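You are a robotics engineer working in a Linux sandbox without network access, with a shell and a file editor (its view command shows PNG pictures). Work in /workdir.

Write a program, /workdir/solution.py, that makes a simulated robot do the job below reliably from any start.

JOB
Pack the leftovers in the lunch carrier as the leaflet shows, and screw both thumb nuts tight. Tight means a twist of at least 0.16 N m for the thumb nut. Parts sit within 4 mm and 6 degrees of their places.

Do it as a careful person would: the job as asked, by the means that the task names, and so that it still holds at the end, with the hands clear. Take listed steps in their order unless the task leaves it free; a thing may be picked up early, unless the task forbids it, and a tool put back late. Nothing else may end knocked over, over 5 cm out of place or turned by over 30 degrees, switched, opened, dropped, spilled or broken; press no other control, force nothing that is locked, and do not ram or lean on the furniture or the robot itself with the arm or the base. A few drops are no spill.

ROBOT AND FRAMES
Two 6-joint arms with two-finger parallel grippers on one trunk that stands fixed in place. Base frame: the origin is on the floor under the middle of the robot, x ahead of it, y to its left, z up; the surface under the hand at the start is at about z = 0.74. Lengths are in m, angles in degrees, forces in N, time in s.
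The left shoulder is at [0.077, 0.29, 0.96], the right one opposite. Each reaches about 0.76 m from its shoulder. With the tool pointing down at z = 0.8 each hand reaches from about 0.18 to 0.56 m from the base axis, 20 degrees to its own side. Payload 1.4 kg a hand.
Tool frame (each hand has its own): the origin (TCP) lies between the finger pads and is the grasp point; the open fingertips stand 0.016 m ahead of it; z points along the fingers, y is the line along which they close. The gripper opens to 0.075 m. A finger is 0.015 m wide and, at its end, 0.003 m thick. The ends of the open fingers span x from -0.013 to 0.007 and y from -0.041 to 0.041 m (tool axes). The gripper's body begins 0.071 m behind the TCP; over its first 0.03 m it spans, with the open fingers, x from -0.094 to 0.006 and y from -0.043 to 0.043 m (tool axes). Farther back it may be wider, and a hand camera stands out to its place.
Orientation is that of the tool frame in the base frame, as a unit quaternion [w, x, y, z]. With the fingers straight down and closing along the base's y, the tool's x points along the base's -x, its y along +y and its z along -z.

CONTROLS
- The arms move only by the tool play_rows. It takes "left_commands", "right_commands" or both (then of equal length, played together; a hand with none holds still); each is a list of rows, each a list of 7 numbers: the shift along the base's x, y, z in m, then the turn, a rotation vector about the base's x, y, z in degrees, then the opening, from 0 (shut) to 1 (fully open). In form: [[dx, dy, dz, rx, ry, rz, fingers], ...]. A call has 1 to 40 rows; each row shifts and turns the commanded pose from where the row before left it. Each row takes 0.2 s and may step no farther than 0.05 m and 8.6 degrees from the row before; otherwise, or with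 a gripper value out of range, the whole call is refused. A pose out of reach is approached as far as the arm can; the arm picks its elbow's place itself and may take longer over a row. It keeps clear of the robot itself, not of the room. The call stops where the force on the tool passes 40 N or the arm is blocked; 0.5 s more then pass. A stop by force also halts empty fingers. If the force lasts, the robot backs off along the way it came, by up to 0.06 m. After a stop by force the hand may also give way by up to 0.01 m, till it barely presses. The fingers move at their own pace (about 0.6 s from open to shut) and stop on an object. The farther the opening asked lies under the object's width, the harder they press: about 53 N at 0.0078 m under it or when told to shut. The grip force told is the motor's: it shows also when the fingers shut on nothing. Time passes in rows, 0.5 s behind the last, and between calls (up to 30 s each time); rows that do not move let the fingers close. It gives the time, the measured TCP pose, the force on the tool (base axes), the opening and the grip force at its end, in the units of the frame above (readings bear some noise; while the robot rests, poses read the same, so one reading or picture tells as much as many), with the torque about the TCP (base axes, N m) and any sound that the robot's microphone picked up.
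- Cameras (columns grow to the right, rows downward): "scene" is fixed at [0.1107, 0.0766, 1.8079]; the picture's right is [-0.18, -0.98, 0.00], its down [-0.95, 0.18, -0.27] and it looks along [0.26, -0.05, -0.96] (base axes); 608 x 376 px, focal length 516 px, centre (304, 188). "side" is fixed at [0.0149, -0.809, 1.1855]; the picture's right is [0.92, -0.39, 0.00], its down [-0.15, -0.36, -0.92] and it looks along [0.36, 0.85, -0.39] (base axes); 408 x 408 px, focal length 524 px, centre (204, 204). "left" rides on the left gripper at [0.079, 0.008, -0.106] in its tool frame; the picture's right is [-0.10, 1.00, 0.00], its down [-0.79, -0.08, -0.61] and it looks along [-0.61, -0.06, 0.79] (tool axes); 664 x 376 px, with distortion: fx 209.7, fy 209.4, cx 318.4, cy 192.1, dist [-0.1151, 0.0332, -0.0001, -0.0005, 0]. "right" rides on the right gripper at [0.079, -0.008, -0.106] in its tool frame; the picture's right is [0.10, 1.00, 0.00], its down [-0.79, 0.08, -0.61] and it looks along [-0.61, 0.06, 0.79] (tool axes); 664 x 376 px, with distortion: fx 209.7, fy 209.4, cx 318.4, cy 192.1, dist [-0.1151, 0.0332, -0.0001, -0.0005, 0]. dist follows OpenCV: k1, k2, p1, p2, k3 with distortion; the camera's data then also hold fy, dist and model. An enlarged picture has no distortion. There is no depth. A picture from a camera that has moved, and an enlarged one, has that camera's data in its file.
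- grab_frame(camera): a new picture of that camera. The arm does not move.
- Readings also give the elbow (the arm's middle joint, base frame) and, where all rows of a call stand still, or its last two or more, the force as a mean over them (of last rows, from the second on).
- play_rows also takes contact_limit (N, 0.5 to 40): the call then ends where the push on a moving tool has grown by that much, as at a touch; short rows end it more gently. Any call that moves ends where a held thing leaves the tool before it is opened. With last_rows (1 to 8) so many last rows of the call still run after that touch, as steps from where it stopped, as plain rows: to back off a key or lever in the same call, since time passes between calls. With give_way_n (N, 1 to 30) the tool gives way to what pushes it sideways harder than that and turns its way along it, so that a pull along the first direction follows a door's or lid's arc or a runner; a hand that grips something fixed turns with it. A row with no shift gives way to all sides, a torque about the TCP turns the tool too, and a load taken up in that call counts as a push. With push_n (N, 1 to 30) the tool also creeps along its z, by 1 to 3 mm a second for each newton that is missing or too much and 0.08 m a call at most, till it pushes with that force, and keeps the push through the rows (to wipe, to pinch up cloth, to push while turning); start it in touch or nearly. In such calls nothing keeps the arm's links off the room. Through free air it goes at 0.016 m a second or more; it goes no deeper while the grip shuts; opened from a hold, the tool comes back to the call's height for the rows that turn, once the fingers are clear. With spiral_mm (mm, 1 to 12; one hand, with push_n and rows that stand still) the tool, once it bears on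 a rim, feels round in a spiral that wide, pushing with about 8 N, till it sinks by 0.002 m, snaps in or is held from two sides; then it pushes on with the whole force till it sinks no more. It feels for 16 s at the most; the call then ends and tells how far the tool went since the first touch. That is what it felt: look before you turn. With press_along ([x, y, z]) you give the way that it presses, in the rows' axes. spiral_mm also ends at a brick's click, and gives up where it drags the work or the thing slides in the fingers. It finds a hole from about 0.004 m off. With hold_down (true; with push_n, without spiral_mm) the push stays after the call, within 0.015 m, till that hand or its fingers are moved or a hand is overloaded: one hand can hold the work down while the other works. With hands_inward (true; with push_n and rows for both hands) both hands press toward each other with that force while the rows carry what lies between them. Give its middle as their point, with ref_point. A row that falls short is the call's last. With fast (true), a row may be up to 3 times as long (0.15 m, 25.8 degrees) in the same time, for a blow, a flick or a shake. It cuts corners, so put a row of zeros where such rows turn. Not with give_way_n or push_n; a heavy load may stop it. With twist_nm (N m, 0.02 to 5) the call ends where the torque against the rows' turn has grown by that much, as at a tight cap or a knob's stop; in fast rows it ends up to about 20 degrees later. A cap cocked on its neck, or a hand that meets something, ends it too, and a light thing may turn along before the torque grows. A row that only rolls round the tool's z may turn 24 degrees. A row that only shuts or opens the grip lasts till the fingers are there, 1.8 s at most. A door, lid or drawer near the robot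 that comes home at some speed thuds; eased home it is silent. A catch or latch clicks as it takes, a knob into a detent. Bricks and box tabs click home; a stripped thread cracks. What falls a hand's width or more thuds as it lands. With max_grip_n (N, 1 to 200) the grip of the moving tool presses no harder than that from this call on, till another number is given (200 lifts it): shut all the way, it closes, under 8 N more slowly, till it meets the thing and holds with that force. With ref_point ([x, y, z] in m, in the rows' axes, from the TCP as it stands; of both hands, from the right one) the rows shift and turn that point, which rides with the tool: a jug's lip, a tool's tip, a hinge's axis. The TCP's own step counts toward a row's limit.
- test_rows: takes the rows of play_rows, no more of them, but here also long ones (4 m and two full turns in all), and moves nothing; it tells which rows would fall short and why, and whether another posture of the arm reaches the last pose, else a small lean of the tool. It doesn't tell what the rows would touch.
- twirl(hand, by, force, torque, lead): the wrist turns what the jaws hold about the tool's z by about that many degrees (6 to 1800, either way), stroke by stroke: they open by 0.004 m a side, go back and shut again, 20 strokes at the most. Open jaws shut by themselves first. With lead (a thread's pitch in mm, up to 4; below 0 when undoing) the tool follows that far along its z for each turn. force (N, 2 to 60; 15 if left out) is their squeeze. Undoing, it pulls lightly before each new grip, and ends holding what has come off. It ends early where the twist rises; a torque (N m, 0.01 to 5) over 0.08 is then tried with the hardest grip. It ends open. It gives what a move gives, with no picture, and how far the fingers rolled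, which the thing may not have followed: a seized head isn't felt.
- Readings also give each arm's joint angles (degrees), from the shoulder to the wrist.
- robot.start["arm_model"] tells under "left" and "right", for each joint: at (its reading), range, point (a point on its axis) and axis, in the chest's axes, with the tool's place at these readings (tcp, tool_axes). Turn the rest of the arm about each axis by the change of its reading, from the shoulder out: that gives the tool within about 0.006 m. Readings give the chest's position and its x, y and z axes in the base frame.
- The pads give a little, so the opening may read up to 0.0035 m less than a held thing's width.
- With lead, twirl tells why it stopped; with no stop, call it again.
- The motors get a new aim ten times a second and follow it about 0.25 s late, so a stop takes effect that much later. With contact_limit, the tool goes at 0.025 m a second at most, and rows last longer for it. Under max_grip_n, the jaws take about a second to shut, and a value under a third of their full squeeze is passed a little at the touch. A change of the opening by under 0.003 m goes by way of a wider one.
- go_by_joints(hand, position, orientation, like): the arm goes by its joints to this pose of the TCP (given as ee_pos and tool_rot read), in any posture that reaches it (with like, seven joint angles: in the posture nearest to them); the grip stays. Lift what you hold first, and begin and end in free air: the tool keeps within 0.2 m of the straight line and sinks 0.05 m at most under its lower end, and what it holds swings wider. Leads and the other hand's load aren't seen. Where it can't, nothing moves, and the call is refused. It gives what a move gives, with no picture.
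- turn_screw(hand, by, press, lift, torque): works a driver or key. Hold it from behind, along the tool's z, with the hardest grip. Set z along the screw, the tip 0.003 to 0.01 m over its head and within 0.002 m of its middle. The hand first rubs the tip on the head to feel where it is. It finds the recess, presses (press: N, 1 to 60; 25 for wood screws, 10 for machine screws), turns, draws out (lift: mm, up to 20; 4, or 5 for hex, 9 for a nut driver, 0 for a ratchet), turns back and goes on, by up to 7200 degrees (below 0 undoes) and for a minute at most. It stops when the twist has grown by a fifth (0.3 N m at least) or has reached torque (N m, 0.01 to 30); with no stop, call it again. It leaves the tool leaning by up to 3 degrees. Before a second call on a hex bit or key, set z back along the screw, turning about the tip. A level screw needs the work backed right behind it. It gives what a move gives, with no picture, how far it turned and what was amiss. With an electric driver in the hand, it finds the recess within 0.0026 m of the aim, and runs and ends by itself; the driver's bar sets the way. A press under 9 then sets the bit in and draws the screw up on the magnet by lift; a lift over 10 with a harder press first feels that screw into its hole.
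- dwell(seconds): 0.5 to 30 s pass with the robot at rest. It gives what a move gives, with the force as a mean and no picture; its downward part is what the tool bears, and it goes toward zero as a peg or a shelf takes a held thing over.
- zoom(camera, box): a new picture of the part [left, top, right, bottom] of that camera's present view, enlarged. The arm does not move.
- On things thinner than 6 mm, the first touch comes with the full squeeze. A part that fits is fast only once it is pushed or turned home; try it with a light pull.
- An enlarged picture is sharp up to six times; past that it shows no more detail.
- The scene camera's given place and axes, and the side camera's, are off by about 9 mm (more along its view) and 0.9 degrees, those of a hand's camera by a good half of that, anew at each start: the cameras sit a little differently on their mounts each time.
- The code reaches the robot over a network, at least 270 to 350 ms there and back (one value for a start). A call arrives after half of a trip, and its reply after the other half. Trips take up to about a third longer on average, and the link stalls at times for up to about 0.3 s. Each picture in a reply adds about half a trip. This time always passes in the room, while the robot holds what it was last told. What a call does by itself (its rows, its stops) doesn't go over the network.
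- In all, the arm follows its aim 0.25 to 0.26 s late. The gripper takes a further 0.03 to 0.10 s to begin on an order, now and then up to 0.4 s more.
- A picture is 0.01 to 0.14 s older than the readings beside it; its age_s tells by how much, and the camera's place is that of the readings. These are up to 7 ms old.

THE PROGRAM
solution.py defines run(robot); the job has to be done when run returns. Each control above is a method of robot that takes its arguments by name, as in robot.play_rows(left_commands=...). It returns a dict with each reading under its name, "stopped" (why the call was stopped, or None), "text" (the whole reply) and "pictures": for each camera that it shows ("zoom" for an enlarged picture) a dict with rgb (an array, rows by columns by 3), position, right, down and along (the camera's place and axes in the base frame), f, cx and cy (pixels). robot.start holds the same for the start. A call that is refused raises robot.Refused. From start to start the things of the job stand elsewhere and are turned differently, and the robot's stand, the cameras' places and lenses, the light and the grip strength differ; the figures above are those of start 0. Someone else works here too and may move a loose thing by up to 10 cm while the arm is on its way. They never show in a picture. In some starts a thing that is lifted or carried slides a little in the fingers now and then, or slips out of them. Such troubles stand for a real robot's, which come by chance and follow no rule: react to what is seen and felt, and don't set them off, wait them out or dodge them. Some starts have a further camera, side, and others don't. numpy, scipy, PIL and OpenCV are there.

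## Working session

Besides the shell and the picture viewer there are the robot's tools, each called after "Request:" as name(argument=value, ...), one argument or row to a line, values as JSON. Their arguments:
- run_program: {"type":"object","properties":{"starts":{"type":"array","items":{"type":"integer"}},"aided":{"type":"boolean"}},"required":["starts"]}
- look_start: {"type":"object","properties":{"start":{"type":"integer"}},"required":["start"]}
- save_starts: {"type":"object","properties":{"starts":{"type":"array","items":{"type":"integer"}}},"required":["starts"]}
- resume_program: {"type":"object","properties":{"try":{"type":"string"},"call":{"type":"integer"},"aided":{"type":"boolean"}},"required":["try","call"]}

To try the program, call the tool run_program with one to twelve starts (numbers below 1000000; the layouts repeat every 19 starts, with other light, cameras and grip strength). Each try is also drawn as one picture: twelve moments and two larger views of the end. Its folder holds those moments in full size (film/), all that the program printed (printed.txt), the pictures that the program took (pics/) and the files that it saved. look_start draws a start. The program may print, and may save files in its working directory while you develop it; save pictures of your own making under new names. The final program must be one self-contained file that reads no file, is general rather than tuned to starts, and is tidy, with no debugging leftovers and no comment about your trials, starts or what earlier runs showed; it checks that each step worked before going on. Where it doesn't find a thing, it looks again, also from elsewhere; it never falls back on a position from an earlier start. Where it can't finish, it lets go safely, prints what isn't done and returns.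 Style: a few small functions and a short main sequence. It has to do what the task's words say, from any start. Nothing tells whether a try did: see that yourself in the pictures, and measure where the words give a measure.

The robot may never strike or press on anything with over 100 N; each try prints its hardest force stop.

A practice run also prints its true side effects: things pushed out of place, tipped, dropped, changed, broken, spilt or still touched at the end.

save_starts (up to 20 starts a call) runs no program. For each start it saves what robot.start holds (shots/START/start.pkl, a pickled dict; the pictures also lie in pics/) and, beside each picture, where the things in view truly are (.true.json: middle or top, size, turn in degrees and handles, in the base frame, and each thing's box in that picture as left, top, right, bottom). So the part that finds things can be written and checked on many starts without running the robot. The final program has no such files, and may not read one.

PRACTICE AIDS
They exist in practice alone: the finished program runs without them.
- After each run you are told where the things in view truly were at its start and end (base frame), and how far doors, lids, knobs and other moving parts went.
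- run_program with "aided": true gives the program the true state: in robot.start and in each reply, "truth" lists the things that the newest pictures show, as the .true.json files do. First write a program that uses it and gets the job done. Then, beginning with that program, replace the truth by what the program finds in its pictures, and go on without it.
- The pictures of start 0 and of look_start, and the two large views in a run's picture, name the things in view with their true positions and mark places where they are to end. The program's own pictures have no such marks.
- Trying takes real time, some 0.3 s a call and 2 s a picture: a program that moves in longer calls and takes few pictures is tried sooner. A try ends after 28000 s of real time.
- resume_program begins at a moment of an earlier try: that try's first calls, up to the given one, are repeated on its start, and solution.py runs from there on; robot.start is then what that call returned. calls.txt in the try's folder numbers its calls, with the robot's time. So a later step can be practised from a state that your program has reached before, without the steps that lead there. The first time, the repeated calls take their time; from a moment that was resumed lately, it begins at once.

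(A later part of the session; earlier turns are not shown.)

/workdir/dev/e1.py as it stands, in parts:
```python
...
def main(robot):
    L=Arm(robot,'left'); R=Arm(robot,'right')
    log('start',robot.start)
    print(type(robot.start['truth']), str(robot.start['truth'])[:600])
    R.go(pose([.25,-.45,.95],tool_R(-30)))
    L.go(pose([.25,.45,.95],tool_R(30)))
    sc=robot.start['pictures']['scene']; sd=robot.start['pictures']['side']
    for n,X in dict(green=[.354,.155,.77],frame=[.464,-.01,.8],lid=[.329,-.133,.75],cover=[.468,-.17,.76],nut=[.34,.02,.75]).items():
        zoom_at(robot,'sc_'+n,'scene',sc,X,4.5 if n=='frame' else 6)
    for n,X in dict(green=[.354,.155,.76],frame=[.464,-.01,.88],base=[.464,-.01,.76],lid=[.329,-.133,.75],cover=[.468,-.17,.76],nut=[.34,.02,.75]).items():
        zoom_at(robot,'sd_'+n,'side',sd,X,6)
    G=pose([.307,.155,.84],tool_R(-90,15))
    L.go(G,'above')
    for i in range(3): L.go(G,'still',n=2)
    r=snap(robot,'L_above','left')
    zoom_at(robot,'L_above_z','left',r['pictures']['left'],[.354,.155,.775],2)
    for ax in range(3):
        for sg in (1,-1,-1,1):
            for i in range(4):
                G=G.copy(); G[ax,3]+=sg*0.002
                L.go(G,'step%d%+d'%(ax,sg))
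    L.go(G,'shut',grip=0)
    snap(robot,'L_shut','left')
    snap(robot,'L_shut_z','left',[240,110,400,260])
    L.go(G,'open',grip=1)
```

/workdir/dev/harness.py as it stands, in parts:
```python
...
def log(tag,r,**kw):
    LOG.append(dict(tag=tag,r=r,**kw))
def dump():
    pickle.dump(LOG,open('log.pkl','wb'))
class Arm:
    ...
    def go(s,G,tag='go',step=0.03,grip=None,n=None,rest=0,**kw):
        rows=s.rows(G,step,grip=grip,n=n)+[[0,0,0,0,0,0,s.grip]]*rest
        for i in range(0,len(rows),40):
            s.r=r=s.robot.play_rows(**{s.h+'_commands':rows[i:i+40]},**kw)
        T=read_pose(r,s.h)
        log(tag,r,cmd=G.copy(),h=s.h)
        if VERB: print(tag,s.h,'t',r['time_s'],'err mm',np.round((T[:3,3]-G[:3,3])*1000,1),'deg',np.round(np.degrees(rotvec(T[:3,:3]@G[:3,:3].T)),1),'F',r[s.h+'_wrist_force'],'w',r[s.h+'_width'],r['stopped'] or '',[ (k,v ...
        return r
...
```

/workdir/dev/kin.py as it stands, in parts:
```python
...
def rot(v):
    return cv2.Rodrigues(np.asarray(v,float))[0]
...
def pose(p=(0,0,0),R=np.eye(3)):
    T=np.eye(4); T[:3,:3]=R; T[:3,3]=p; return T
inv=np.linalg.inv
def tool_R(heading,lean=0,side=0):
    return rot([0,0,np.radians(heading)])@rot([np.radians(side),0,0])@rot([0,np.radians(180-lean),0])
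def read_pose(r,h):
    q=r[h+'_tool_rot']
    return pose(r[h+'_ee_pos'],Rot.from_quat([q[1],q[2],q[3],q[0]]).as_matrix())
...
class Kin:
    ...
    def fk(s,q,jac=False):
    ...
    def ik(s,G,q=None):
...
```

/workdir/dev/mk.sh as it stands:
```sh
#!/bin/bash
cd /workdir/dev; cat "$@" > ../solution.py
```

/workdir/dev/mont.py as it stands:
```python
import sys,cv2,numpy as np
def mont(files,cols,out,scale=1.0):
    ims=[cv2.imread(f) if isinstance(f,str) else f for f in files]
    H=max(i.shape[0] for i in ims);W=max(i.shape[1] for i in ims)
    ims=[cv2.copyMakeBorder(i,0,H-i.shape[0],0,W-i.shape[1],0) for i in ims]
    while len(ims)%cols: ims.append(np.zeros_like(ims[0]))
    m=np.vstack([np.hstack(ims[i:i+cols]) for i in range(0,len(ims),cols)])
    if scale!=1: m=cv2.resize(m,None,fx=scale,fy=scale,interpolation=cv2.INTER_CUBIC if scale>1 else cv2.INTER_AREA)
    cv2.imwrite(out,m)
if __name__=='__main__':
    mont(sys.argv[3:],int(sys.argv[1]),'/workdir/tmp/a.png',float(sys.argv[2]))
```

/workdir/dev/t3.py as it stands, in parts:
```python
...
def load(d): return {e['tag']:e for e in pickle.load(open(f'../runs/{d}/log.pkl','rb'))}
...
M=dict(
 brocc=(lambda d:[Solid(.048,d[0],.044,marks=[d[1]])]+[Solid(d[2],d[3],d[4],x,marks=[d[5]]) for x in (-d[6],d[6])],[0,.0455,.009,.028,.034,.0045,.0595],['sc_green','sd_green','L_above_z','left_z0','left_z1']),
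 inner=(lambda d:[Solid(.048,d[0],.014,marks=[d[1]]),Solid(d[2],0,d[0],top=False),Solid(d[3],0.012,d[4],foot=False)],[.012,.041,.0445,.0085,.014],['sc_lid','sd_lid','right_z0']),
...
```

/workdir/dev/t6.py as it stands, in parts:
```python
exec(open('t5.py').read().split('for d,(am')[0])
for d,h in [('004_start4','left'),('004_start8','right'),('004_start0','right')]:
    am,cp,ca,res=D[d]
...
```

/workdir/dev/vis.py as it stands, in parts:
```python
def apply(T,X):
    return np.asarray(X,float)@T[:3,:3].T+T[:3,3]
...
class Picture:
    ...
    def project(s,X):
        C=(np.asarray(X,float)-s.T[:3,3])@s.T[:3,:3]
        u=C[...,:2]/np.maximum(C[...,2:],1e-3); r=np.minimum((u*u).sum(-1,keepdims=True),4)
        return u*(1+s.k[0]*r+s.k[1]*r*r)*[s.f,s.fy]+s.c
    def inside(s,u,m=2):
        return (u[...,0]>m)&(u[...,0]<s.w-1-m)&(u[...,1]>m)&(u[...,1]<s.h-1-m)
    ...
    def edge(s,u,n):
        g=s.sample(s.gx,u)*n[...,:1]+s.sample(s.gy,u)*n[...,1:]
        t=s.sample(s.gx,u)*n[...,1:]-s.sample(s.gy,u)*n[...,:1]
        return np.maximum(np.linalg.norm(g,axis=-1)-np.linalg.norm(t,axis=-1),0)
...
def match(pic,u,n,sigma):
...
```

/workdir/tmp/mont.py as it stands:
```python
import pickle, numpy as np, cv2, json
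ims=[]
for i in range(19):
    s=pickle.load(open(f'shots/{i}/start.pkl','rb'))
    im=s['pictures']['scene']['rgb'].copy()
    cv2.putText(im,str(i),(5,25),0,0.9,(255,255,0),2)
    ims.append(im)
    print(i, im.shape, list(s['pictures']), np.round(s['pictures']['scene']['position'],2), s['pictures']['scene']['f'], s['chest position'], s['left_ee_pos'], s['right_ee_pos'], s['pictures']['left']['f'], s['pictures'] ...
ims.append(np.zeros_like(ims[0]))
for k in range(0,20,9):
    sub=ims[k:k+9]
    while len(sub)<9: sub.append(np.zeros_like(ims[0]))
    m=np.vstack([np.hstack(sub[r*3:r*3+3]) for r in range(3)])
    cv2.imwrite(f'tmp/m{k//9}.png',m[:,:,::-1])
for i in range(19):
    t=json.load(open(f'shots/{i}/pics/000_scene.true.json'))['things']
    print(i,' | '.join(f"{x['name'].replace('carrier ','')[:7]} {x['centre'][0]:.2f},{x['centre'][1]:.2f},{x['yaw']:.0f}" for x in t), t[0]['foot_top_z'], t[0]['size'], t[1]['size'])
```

View /workdir/tmp/a.png

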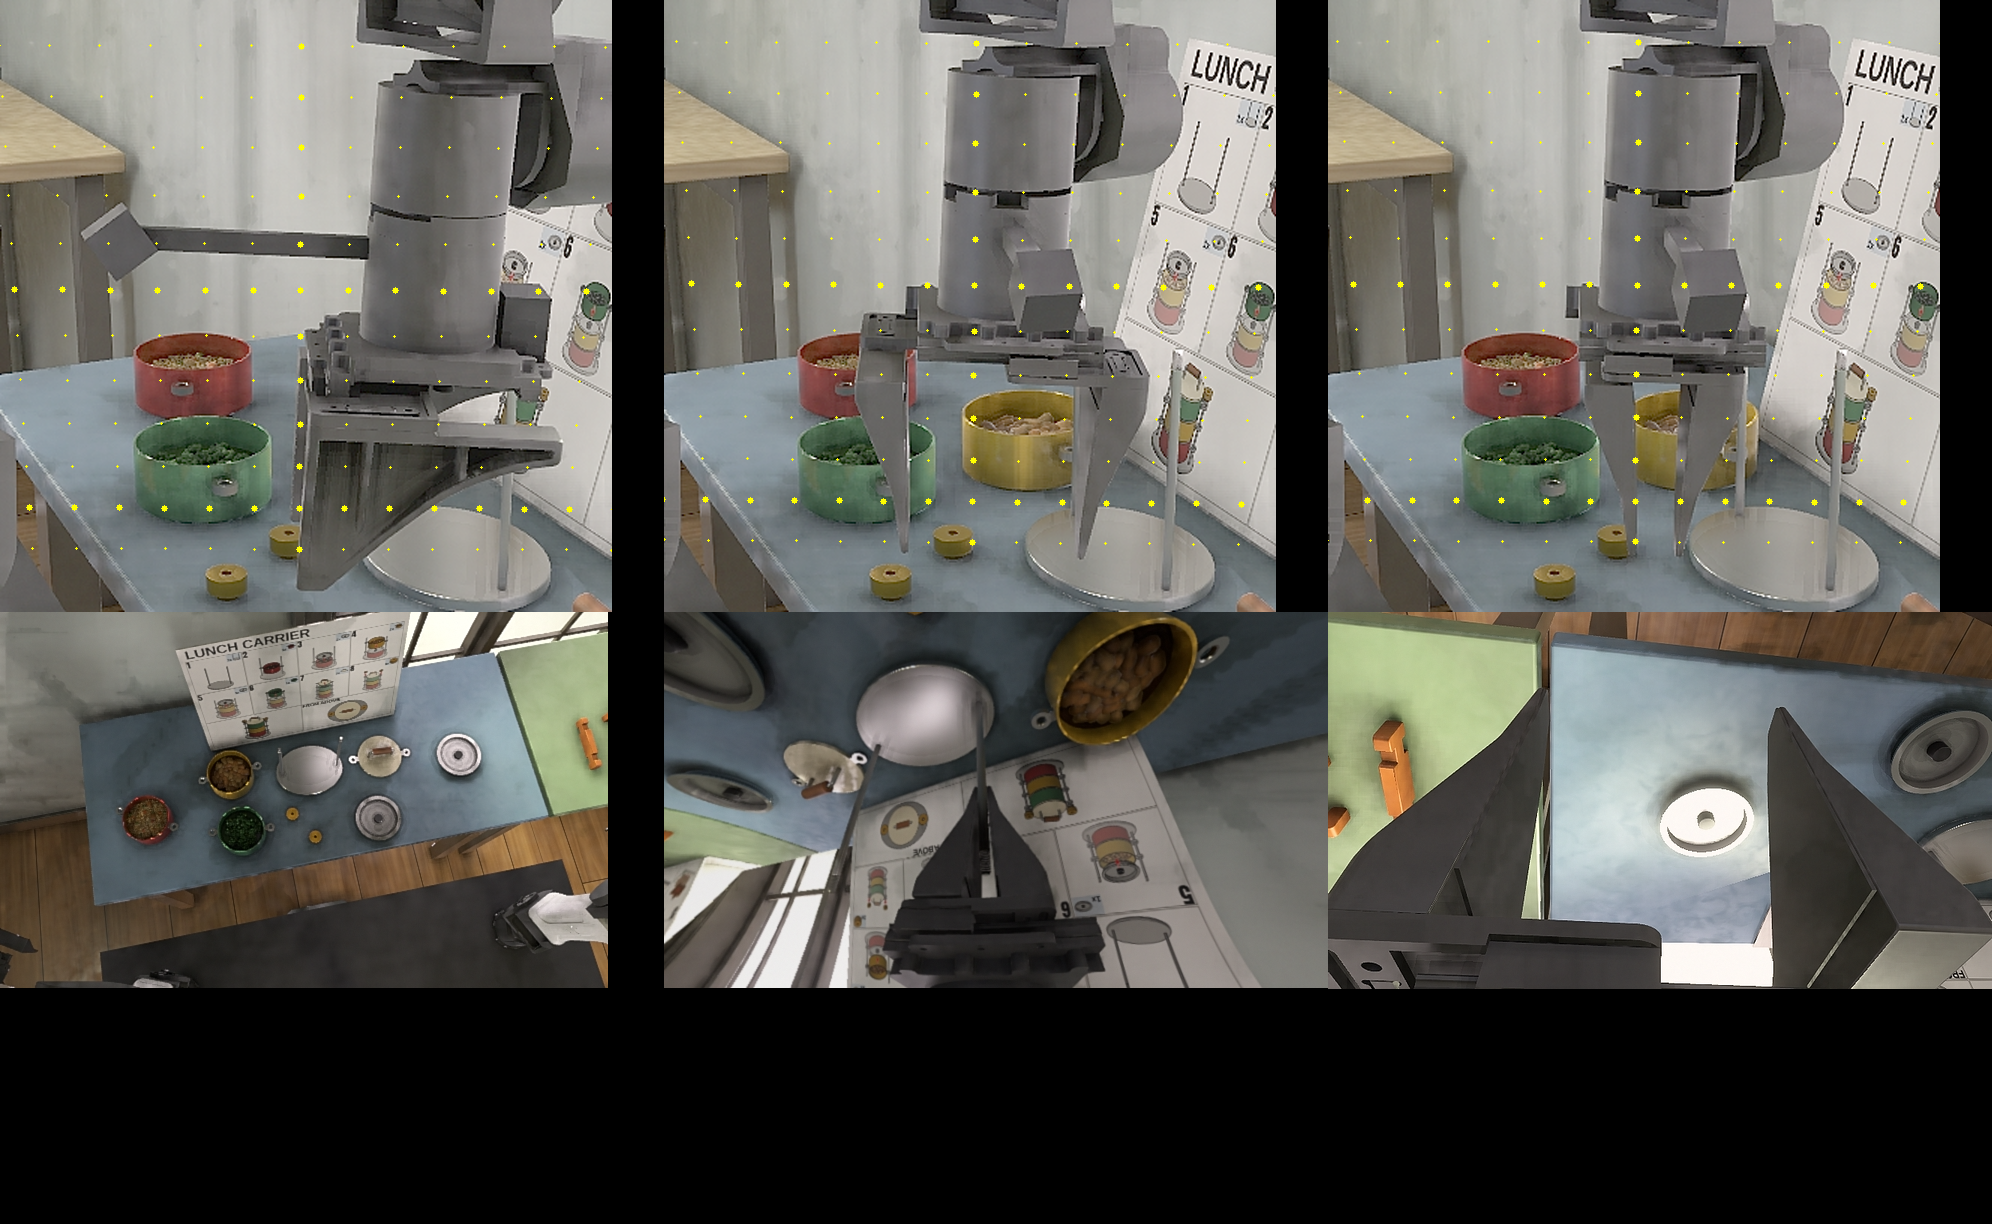

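```bash
cd /workdir/dev; python3 - <<'E'
from kin import *
import pickle
L=pickle.load(open('../runs/006_start0/log.pkl','rb'))
S=[e for e in L if e['tag']=='settle_state'][:25]
for e in S: print(e['i'],'e',np.round(np.degrees(e['e']),2),'lag',np.round(np.degrees(e['lag']),2))
print([e for e in L if e['tag']=='lift'][0]['r']['text'])
E
```

```text
0 e [-0.    1.18 -0.63 -0.24 -0.73 -0.52] lag [-0.    1.18 -0.63 -0.24 -0.73 -0.52]
1 e [-0.13 -0.1  -0.04 -0.27 -0.24 -0.13] lag [-0.13  1.08 -0.67 -0.6  -0.97 -0.65]
2 e [-0.06 -0.02  0.41 -0.28  0.28  0.3 ] lag [-0.24 -0.38 -0.22 -0.88 -0.69 -0.35]
3 e [ 0.09  0.01  0.4  -0.17  0.16  0.03] lag [-0.09 -0.35  0.76 -1.05  0.34  0.24]
4 e [-0.06  0.02 -0.41  0.33  0.23 -0.16] lag [ 0.12 -0.34  0.35 -0.72  0.57  0.05]
0 e [ 0.01  0.37 -1.11  0.42 -0.21 -0.01] lag [ 0.05 -0.27 -0.85  0.44  0.33 -0.36]
1 e [-0.04  0.34 -0.47  0.24 -0.07  0.2 ] lag [ 0.    0.7  -1.32  0.68 -0.25 -0.15]
2 e [ 0.01 -0.01  0.99 -0.64 -0.07  0.23] lag [ 0.05  0.69 -0.33  0.05 -0.32  0.44]
3 e [-0.07  0.04 -0.39 -0.06 -0.02 -0.18] lag [-0.03  0.74 -0.03 -0.39 -0.33  0.25]
4 e [ 0.07  0.04 -0.33 -0.05 -0.1  -0.04] lag [-0.11  0.75 -0.69 -0.44 -0.42 -0.25]
0 e [-0.98  0.2   0.42 -0.05 -0.31 -0.77] lag [-0.08  0.64 -0.38 -0.25 -0.55 -0.26]
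1 e [-0.19  0.22 -0.11 -0.04  0.08 -0.29] lag [-0.37  0.87  0.25 -0.24 -0.47 -0.55]
2 e [ 0.01 -0.06  0.05 -0.17 -0.12 -0.2 ] lag [-0.35  0.81 -0.31 -0.37  0.06 -0.75]
3 e [-0.05 -0.    0.07 -0.17 -0.21  0.07] lag [-0.41 -0.36 -0.29 -0.53 -0.38 -0.67]
4 e [ 0.2   0.    0.05 -0.15  0.13 -0.21] lag [-0.16 -0.36  0.41 -0.68 -0.25 -0.  ]
0 e [ 0.51 -0.36  0.53 -0.26  0.02  0.44] lag [ 0.09 -0.36  0.41 -0.68  0.06 -0.37]
1 e [-0.   -0.27  0.08 -0.15  0.04  0.12] lag [ 0.18 -0.63  0.49 -0.83  0.07  0.33]
2 e [-0.13 -0.14 -0.01 -0.03  0.   -0.03] lag [ 0.05 -0.77  0.48 -0.86  0.04  0.3 ]
3 e [-0.04 -0.1   0.01  0.02  0.   -0.11] lag [-0.22 -0.87  0.5  -0.81  0.04  0.21]
4 e [ 0.05 -0.12  0.06 -0.04  0.03 -0.02] lag [-0.13 -0.99  0.55 -0.87  0.06 -0.23]
0 e [ 0.87 -1.11  2.26 -1.44  0.23  0.8 ] lag [-0.13 -1.12  0.62 -0.87  0.06 -0.23]
1 e [-0.    0.27  0.14 -0.16  0.13  0.03] lag [ 0.18 -0.85  0.75 -1.02  0.31  0.24]
2 e [-0.05  0.12 -0.55  0.36  0.   -0.12] lag [ 0.13  0.48  0.2  -0.66  0.32  0.09]
3 e [-0.1   0.24 -0.69  0.38  0.12 -0.02] lag [ 0.08  0.72 -1.05  0.71  0.44 -0.23]
4 e [ 0.04 -0.03  0.51 -0.46 -0.09 -0.03] lag [-0.14  0.68 -0.54  0.25  0.35 -0.24]
time_s: 110.9
left_ee_pos: [0.4548, 0.0581, 0.8748]
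left_tool_rot: [0.132, 0.132, 0.982, -0.008]
left_wrist_force: [-4.4, 2.1, -9.5]
left_mean force: [-5.72, 3.39, -10.09]
left_ft_torque: [0.14, -0.11, 0.03]
left_width: 0.0056
left_gripper_force: 52.9
left_joint angles: [32.0, 41.6, 0.0, 71.0, 53.1, 95.5, 16.0]
left_elbow: [0.2277, 0.197, 1.1551]
right_ee_pos: [0.1492, -0.529, 0.9612]
right_tool_rot: [0.07, 0.494, 0.866, -0.043]
right_wrist_force: [-0.5, 1.0, 0.1]
right_mean force: [-0.22, 1.09, -0.14]
right_ft_torque: [0.07, 0.02, 0.04]
right_width: 0.0745
right_gripper_force: 0.1
right_joint angles: [-68.0, -4.7, 0.0, 112.5, 62.9, 88.9, -8.5]
right_elbow: [0.0584, -0.2985, 1.2229]
left joints allow a turn about the tool's z of: [140.0, -100.0]
chest position: [0.0, 0.0001, 0.9602]
chest axes: [[1.0, 0.0, -0.0001], [0.0, 1.0, 0.0], [0.0001, 0.0, 1.0]]
```

```bash
cd /workdir/dev; cat > e4.py <<'E'
F=np.radians([.45,.7,.7,.6,.4,.4])
def path(a,Ts):
    rows=[]
    for T in Ts: rows+=a.rows(T,n=1)
    a.r=a.robot.play_rows(**{a.h+'_commands':rows})
def run(robot):
    try: main(robot)
    finally: dump()
def main(robot):
    A={h:Arm(robot,h) for h in ('left','right')}; a=A['left']; R=A['right']
    K=Kin(robot.start,'left')
    R.go(pose([.15,-.53,.96],tool_R(-60,10)))
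    rng=np.random.default_rng(0)
    G0=pose([.33,0.02,.95],tool_R(-90,20)); a.go(G0)
    S=np.array([1,1,1,-1,1,1.]); S2=np.array([1,1,-1,1,1,1.])
    def dith(amp,n,hold,S=S): return [amp*(1-i/n)*F*S*(-1)**i for i in range(n) for _ in range(hold)]+[0*F]
    M={'d2_8':dith(2,8,1),'d3_12':dith(3,12,1),'d2_16':dith(2,16,1),'d2_8h':dith(2,8,2),'d2_12b':dith(2,12,1,S2),'d1.3_10':dith(1.3,10,1),
       'app6':[3*F*S]*2+[3*F*S*(1-i/6) for i in range(1,7)],'app14':[3*F*S]*2+[3*F*S*(1-i/14) for i in range(1,15)],'app1':[3*F*S]*2+[0*F]}
    for name,seq in M.items():
        E=[];D=[]
        for k in range(9):
            G=pose(G0[:3,3]+rng.normal(0,.003,3),G0[:3,:3]); q=K.ik(G)
            path(a,[K.fk(q+d) for d in seq]); T=read_pose(a.r,'left')
            E.append(np.degrees(K.ik(T,q)-q)); D.append((T-G)[:3,3]*1000)
        print('%-8s'%name,'mean',np.round(np.mean(E,0),2),'sd',np.round(np.std(E,0),2),'mm sd',np.round(np.std(D,0),1))
E
./mk.sh kin.py harness.py e4.py
```

```text
(no output)
```

Request:
run_program(
  starts=[0,8],
)

```text
start 0: the program ran to its end; ended at 273 s after 83 calls; force stops 0; side effects: none; picture: runs/007_start0/film.png
truly, at the start (base frame, m): carrier frame middle [0.464, -0.01, 0.821], turned -90.0 degrees; fried rice tier middle [0.415, 0.344, 0.762], turned -118.0 degrees; chicken tier middle [0.481, 0.159, 0.762], turned -85.0 degrees; broccoli tier middle [0.354, 0.155, 0.762], turned -96.0 degrees; inner lid middle [0.329, -0.133, 0.747], turned -153.0 degrees; inner lid middle [0.435, -0.341, 0.747], turned -47.0 degrees; carrier cover middle [0.468, -0.17, 0.762], turned -93.0 degrees; thumb nut middle [0.315, 0.007, 0.748], turned -41.0 degrees; thumb nut middle [0.372, 0.045, 0.748], turned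 -174.0 degrees; carrier leaflet middle [0.613, -0.014, 0.888], turned -89.0 degrees
truly, at the end (base frame, m): carrier frame middle [0.464, -0.01, 0.821], turned -90.0 degrees; fried rice tier middle [0.415, 0.344, 0.762], turned -118.0 degrees; chicken tier middle [0.481, 0.159, 0.762], turned -85.0 degrees; broccoli tier middle [0.354, 0.155, 0.762], turned -96.0 degrees; inner lid middle [0.329, -0.133, 0.747], turned -153.0 degrees; inner lid middle [0.435, -0.341, 0.747], turned -47.0 degrees; carrier cover middle [0.468, -0.17, 0.762], turned -93.0 degrees; thumb nut middle [0.315, 0.007, 0.748], turned -41.0 degrees; thumb nut middle [0.372, 0.045, 0.748], turned -174.0 degrees; carrier leaflet middle [0.613, -0.014, 0.888], turned -89.0 degrees; short log middle [0.404, -0.63, 0.754], turned -3.0 degrees; window log middle [0.334, -0.76, 0.754], turned -92.0 degrees; door log middle [0.394, -0.76, 0.754], turned -87.0 degrees; window log middle [0.459, -0.76, 0.754], turned -88.0 degrees
d2_8     mean [-0.2   0.09  0.23 -0.02  0.08 -0.06] sd [0.15 0.18 0.28 0.22 0.1  0.12] mm sd [1.  0.7 1.4]
d3_12    mean [-0.3   0.09  0.11  0.11 -0.02 -0.12] sd [0.09 0.2  0.29 0.24 0.07 0.12] mm sd [0.6 0.6 1.1]
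d2_16    mean [-0.2   0.02  0.1   0.    0.   -0.14] sd [0.11 0.17 0.2  0.19 0.09 0.12] mm sd [0.3 0.8 0.7]
d2_8h    mean [-0.32 -0.    0.15 -0.09 -0.11 -0.17] sd [0.06 0.2  0.32 0.25 0.05 0.12] mm sd [0.9 0.9 1.1]
d2_12b   mean [-0.28  0.09 -0.04  0.   -0.13 -0.18] sd [0.05 0.1  0.18 0.14 0.06 0.11] mm sd [0.5 0.5 0.5]
d1.3_10  mean [-0.22  0.07 -0.07  0.07 -0.13 -0.09] sd [0.08 0.21 0.22 0.1  0.07 0.11] mm sd [0.6 0.6 1.5]
app6     mean [-0.01  1.01  0.33 -0.39  0.37  0.19] sd [0.13 0.17 0.18 0.17 0.09 0.22] mm sd [0.7 0.7 1. ]
app14    mean [ 0.17  1.    0.45 -0.53  0.46  0.47] sd [0.09 0.16 0.24 0.2  0.11 0.15] mm sd [0.7 0.6 1.3]
app1     mean [ 0.2   0.9   0.99 -0.71  0.5   0.77] sd [0.11 0.27 0.33 0.19 0.16 0.14] mm sd [0.9 0.7 1.7]

start 8: the program ran to its end; ended at 269 s after 83 calls; force stops 0; side effects: none; picture: runs/007_start8/film.png
truly, at the start (base frame, m): carrier frame middle [0.464, -0.01, 0.821], turned -90.0 degrees; fried rice tier middle [0.491, 0.37, 0.762], turned -25.0 degrees; chicken tier middle [0.485, 0.164, 0.762], turned -91.0 degrees; broccoli tier middle [0.349, 0.171, 0.762], turned -99.0 degrees; inner lid middle [0.345, -0.161, 0.747], turned -80.0 degrees; inner lid middle [0.497, -0.375, 0.747], turned 76.0 degrees; carrier cover middle [0.474, -0.18, 0.762], turned -90.0 degrees; thumb nut middle [0.321, 0.053, 0.748], turned -35.0 degrees; thumb nut middle [0.358, -0.044, 0.748], turned -30.0 degrees; carrier leaflet middle [0.611, 0.061, 0.888], turned -90.0 degrees
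truly, at the end (base frame, m): carrier frame middle [0.464, -0.01, 0.821], turned -90.0 degrees; fried rice tier middle [0.491, 0.37, 0.762], turned -25.0 degrees; chicken tier middle [0.485, 0.164, 0.762], turned -91.0 degrees; broccoli tier middle [0.349, 0.171, 0.762], turned -99.0 degrees; inner lid middle [0.345, -0.161, 0.747], turned -80.0 degrees; inner lid middle [0.497, -0.375, 0.747], turned 76.0 degrees; carrier cover middle [0.474, -0.18, 0.762], turned -90.0 degrees; thumb nut middle [0.321, 0.053, 0.748], turned -35.0 degrees; thumb nut middle [0.358, -0.044, 0.748], turned -30.0 degrees; carrier leaflet middle [0.611, 0.061, 0.888], turned -90.0 degrees; short log middle [0.404, -0.63, 0.754], turned -3.0 degrees; window log middle [0.334, -0.76, 0.754], turned -92.0 degrees; door log middle [0.394, -0.76, 0.754], turned -87.0 degrees; window log middle [0.459, -0.76, 0.754], turned -88.0 degrees
d2_8     mean [ 0.04  0.16 -0.19  0.35  0.14  0.21] sd [0.09 0.15 0.26 0.17 0.08 0.14] mm sd [0.6 0.6 1.2]
d3_12    mean [ 0.13  0.16 -0.12  0.25  0.1   0.27] sd [0.11 0.2  0.22 0.13 0.07 0.13] mm sd [0.7 0.5 0.6]
d2_16    mean [ 0.09  0.17 -0.2   0.28  0.09  0.35] sd [0.06 0.1  0.23 0.16 0.09 0.06] mm sd [0.4 0.5 1.2]
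d2_8h    mean [ 0.07 -0.04  0.09  0.12 -0.03  0.27] sd [0.09 0.18 0.22 0.19 0.06 0.11] mm sd [0.7 0.6 0.8]
d2_12b   mean [ 0.15  0.18 -0.07  0.1   0.07  0.29] sd [0.05 0.11 0.13 0.13 0.06 0.11] mm sd [0.3 0.6 0.7]
d1.3_10  mean [ 0.23  0.18 -0.22  0.16 -0.02  0.32] sd [0.09 0.18 0.17 0.13 0.09 0.08] mm sd [0.4 0.5 1.2]
app6     mean [ 0.48  1.1   0.05 -0.24  0.48  0.69] sd [0.07 0.12 0.13 0.09 0.12 0.14] mm sd [0.4 0.4 0.7]
app14    mean [ 0.61  1.12  0.34 -0.53  0.63  1.07] sd [0.12 0.15 0.2  0.2  0.16 0.27] mm sd [0.4 0.8 1.5]
app1     mean [ 0.64  1.26  0.56 -0.71  0.54  1.16] sd [0.14 0.16 0.27 0.27 0.12 0.1 ] mm sd [0.6 0.7 1.2]
```

```bash
cd /workdir/dev; cat > t9.py <<'E'
from kin import *
exec(open('vis.py').read())
from mont import mont
import pickle
L=pickle.load(open('../runs/006_start0/log.pkl','rb')); D={e['tag']:e for e in L}
ims=[]
for i in (0,2,3):
    p=Picture(D['fingR%d'%i]['r']['pictures']['zoom']); r=D['fing%d'%i]['r']; T=read_pose(r,'right'); w=r['right_width']; print(w,p.f,p.c, (inv(T)@p.T)[:3,3])
    im=(255*(p.rgb[:,:,::-1]/255.)**.5).astype(np.uint8)
    im=cv2.resize(im,None,fx=1.4,fy=1.4,interpolation=cv2.INTER_CUBIC)
    for sg in (-1,1):
        for X in [(.007,0,.016),(-.008,0,.016),(.007,0,0),(.007,0,-.02),(.007,0,-.04),(-.05,0,-.033)]:
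            u=(p.project(apply(T,np.array(X)+[0,sg*w/2,0]))+.5)*1.4
            cv2.circle(im,tuple(u.astype(int)),2,(0,255,255),-1)
    ims.append(im)
D0={e['tag']:e for e in pickle.load(open('../runs/003_start0/log.pkl','rb'))}
p=D0['sd_cover']['r']['pictures']['zoom']; ims.append((255*(p['rgb'][:,:,::-1]/255.)**.5).astype(np.uint8))
mont(ims,2,'../tmp/a.png')
E
python3 t9.py
```

```text
0.0746 428.2 [327.  135.7] [ 0.0786 -0.008  -0.1066]
0.0227 428.2 [327.  135.7] [ 0.0783 -0.0081 -0.1068]
0.0001 428.2 [327.  135.7] [ 0.0783 -0.008  -0.1068]
```

View /workdir/tmp/a.png

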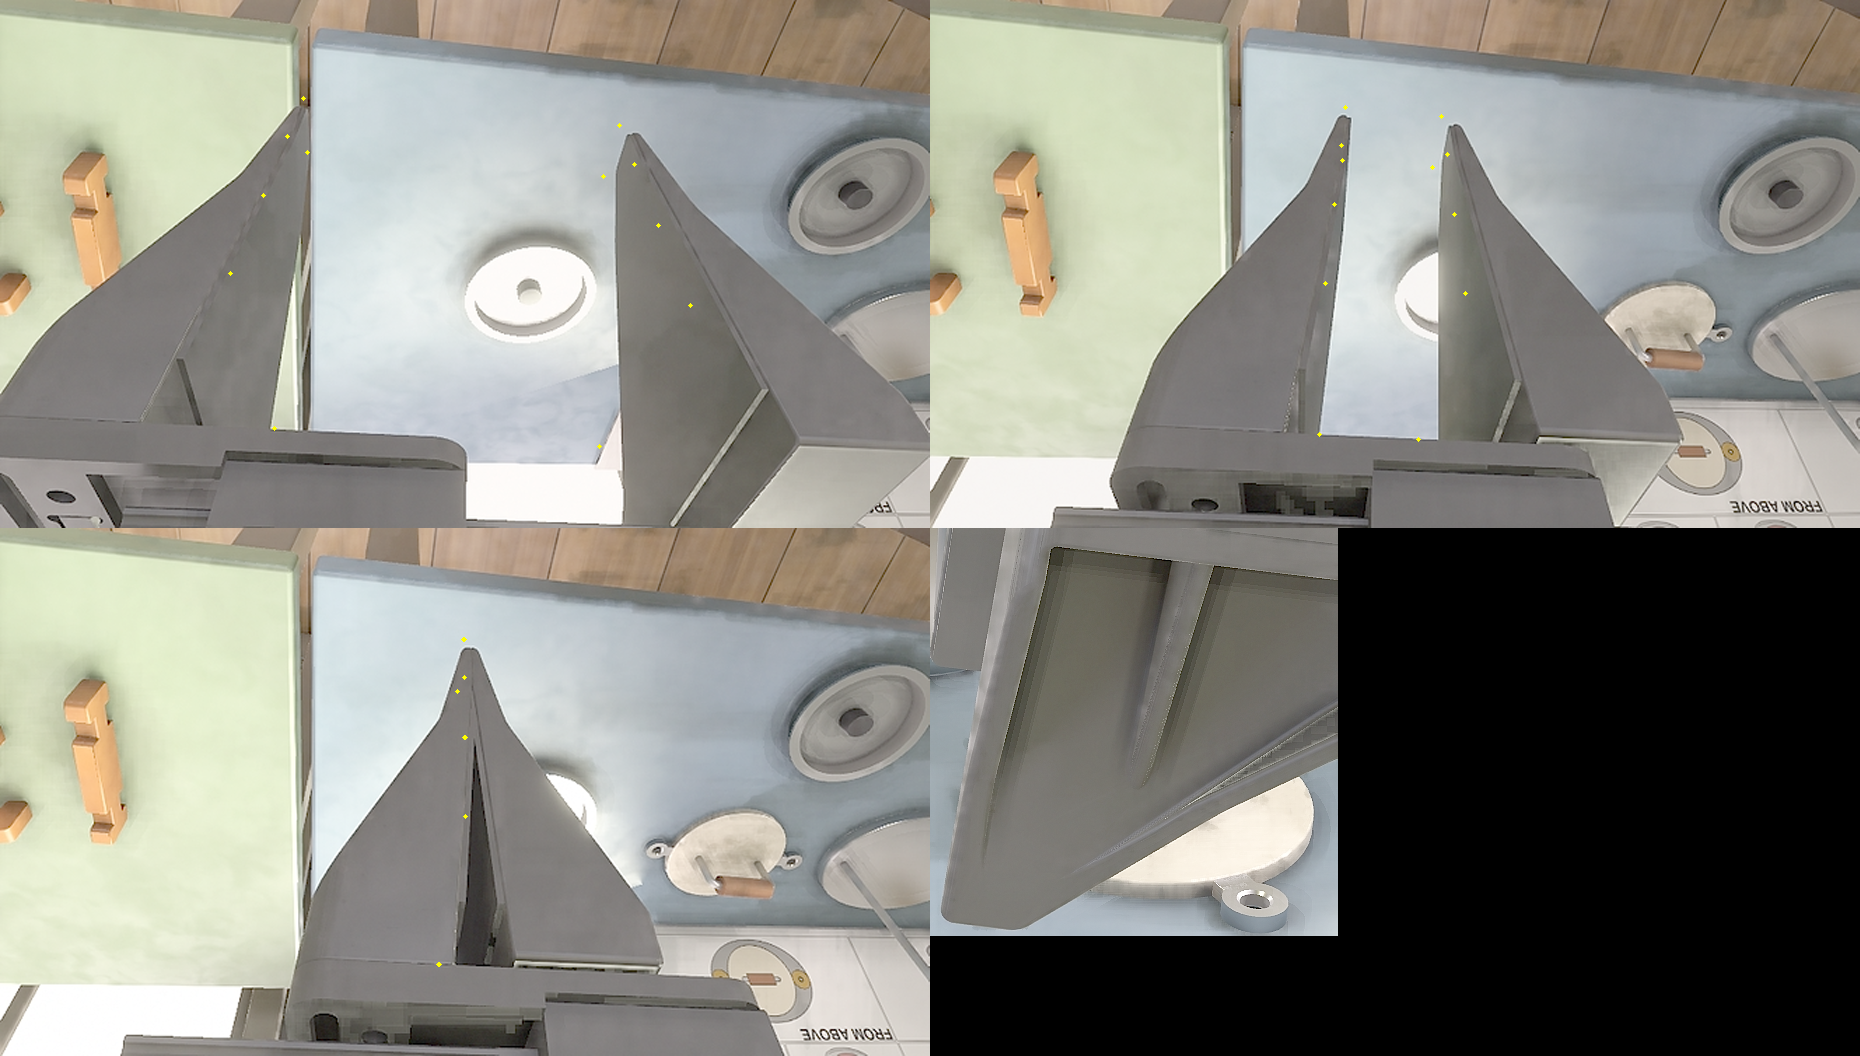

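```bash
cd /workdir/dev; cat > t10.py <<'E'
from kin import *
exec(open('vis.py').read())
from mont import mont
import pickle
from scipy.optimize import least_squares
def lines(d,w):
    xf,z0,t0,t1,z1,t2,z2,xb,xb2,g=d
    segs=[((xf,t0,z0),(xf,t1,z1),12),((xf,t1,z1),(xf,t2,z2),14),((xf,0,z0),(xf,t0,z0),3)]
    if w>.03: segs+=[((xf,0,z0),(xb,0,z0),6),((xb,0,z0),(xb2,g,-.02),14)]
    P=[];D=[]
    for sg in (-1,1):
        for a,b,n in segs:
            a=(np.array(a)+[0,w/2,0])*[1,sg,1]; b=(np.array(b)+[0,w/2,0])*[1,sg,1]
            P+=[a+(b-a)*t for t in (np.arange(n)+.5)/n]; D+=[(b-a)/np.linalg.norm(b-a)]*n
    return np.array(P),np.array(D)
groups=[]
def mk(p,r,h):
    p=Picture(p); p.T=inv(read_pose(r,h))@p.T; return (p,r[h+'_width'])
for i in range(1,19):
    s=pickle.load(open(f'../shots/{i}/start.pkl','rb'))
    for h in ('left','right'): groups.append([mk(s['pictures'][h],s,h)])
D={e['tag']:e for e in pickle.load(open('../runs/006_start0/log.pkl','rb'))}
groups.append([mk(D['fingR%d'%i]['r']['pictures']['zoom'],D['fing%d'%i]['r'],'right') for i in range(4)])
D={e['tag']:e for e in pickle.load(open('../runs/003_start0/log.pkl','rb'))}
groups.append([mk(D['L_shut_z']['r']['pictures']['zoom'],D['shut']['r'],'left'),mk(D['L_above_z']['r']['pictures']['zoom'],D['above']['r'],'left')])
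for d_ in ('004_start4','004_start8'):
    L=pickle.load(open(f'../runs/{d_}/log.pkl','rb'))
    for h in ('left','right'):
        groups.append([mk(e['r']['pictures']['zoom'],[x for x in L[:i] if x.get('h')==h][-1]['r'],h) for i,e in enumerate(L) if e.get('cam')==h and '_z' in e['tag']])
d=np.array([.007,.016,.0025,.006,-.012,.021,-.046,-.008,-.04,0.0]); d0=d.copy(); dsd=np.array([.002]*9+[.001])
X=np.zeros((len(groups),6)); sd=np.r_[[.003]*3,[.005]*3]; CAM=np.array([.079,0,-.106])
def pts(d,w,x):
    P,Dd=lines(d,w); R=rot(x[3:]); return (P-CAM)@R.T+CAM+x[:3],Dd@R.T
for gi,g in enumerate(groups):
    best=(-1,0)
    for dx in np.arange(-.009,.0091,.001):
      for dy in np.arange(-.009,.0091,.001):
        for dz in (-.005,0,.005):
            p,w=g[0]; x=np.array([dx,dy,dz,0,0,0]); P,Dd=pts(d,w,x) ; u=p.project(P); t=p.project(P+1e-4*Dd)-u; n=np.c_[-t[:,1],t[:,0]]/np.linalg.norm(t,axis=1)[:,None]
            e=p.edge(u[None],n[None]); s=(e/(e+.04)).mean()
            if s>best[0]: best=(s,x)
    X[gi]=best[1]
for it in range(14):
    Hs=np.diag(1/dsd**2); gs=(d0-d)/dsd**2; keep=[]; SC=[]
    for gi,g in enumerate(groups):
        A=np.diag(1/np.r_[sd,dsd*1e3]**2); b=np.r_[-X[gi]/sd**2,0*d]; ws=[]
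        for p,w in g:
            P,Dd=pts(d,w,X[gi]); u=p.project(P); t=p.project(P+1e-4*Dd)-u; n=np.c_[-t[:,1],t[:,0]]/np.linalg.norm(t,axis=1)[:,None]
            sigma=max(1,p.f/.12*(.0015 if it<5 else .0005)); off,wt=match(p,u,n,sigma); wt*=p.inside(u); ws.append(wt[p.inside(u)])
            J=np.array([((p.project(pts(d+1e-6*e[6:],w,X[gi]+1e-6*e[:6])[0])-u)*n).sum(1)/1e-6 for e in np.eye(16)]).T
            ww=wt**2/sigma**2; A+=J.T@(J*ww[:,None]); b+=J.T@(ww*off)
        Ai=inv(A[:6,:6]); Hs+=A[6:,6:]-A[6:,:6]@Ai@A[:6,6:]; gs+=b[6:]-A[6:,:6]@Ai@b[:6]; keep.append((Ai,A[:6,6:],b[:6])); SC.append(np.concatenate(ws).mean())
    dd=np.linalg.solve(Hs,gs)*(it>1); d=d+dd
    for gi,(Ai,B,b) in enumerate(keep): X[gi]+=Ai@(b-B@dd)
print(np.round(d*1000,2)); print('mean',X.mean(0)*1000,'sd',X.std(0)*1000); print(np.round(SC,2)); print(np.round(X[-6:]*1000,1))
E
time python3 t10.py
```

```text
[  6.62  14.49   2.54   7.33 -12.21  21.37 -45.84  -5.72 -35.26   1.07]
mean [ 0.3597 -0.3652 -0.3032  1.7674 -0.0649 -0.5082] sd [5.045  3.107  4.1525 3.2191 2.5631 2.7444]
[0.71 0.77 0.77 0.8  0.65 0.74 0.65 0.74 0.74 0.77 0.8  0.51 0.65 0.73 0.71 0.76 0.74 0.73 0.63 0.79 0.68 0.76 0.74 0.7  0.78 0.76 0.76 0.79 0.82 0.81 0.71 0.77 0.76
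 0.79 0.72 0.78 0.74 0.66 0.77 0.49 0.78 0.71]
[[ 0.8  2.1 -1.2  6.6 -3.3 -3.2]
 [-3.4  0.9 -1.7 -5.  -1.7  9.1]
 [ 9.   0.6 -1.3  5.3  4.6  1. ]
 [ 3.6 -0.4  4.9  2.   5.8 -2.5]
 [ 8.5 -3.7 -6.2  0.2  0.5  4.7]
 [ 0.5  1.3 -2.6  0.7  8.3 -0.1]]
real	0m28.528s
user	0m26.932s
sys	0m0.810s
```

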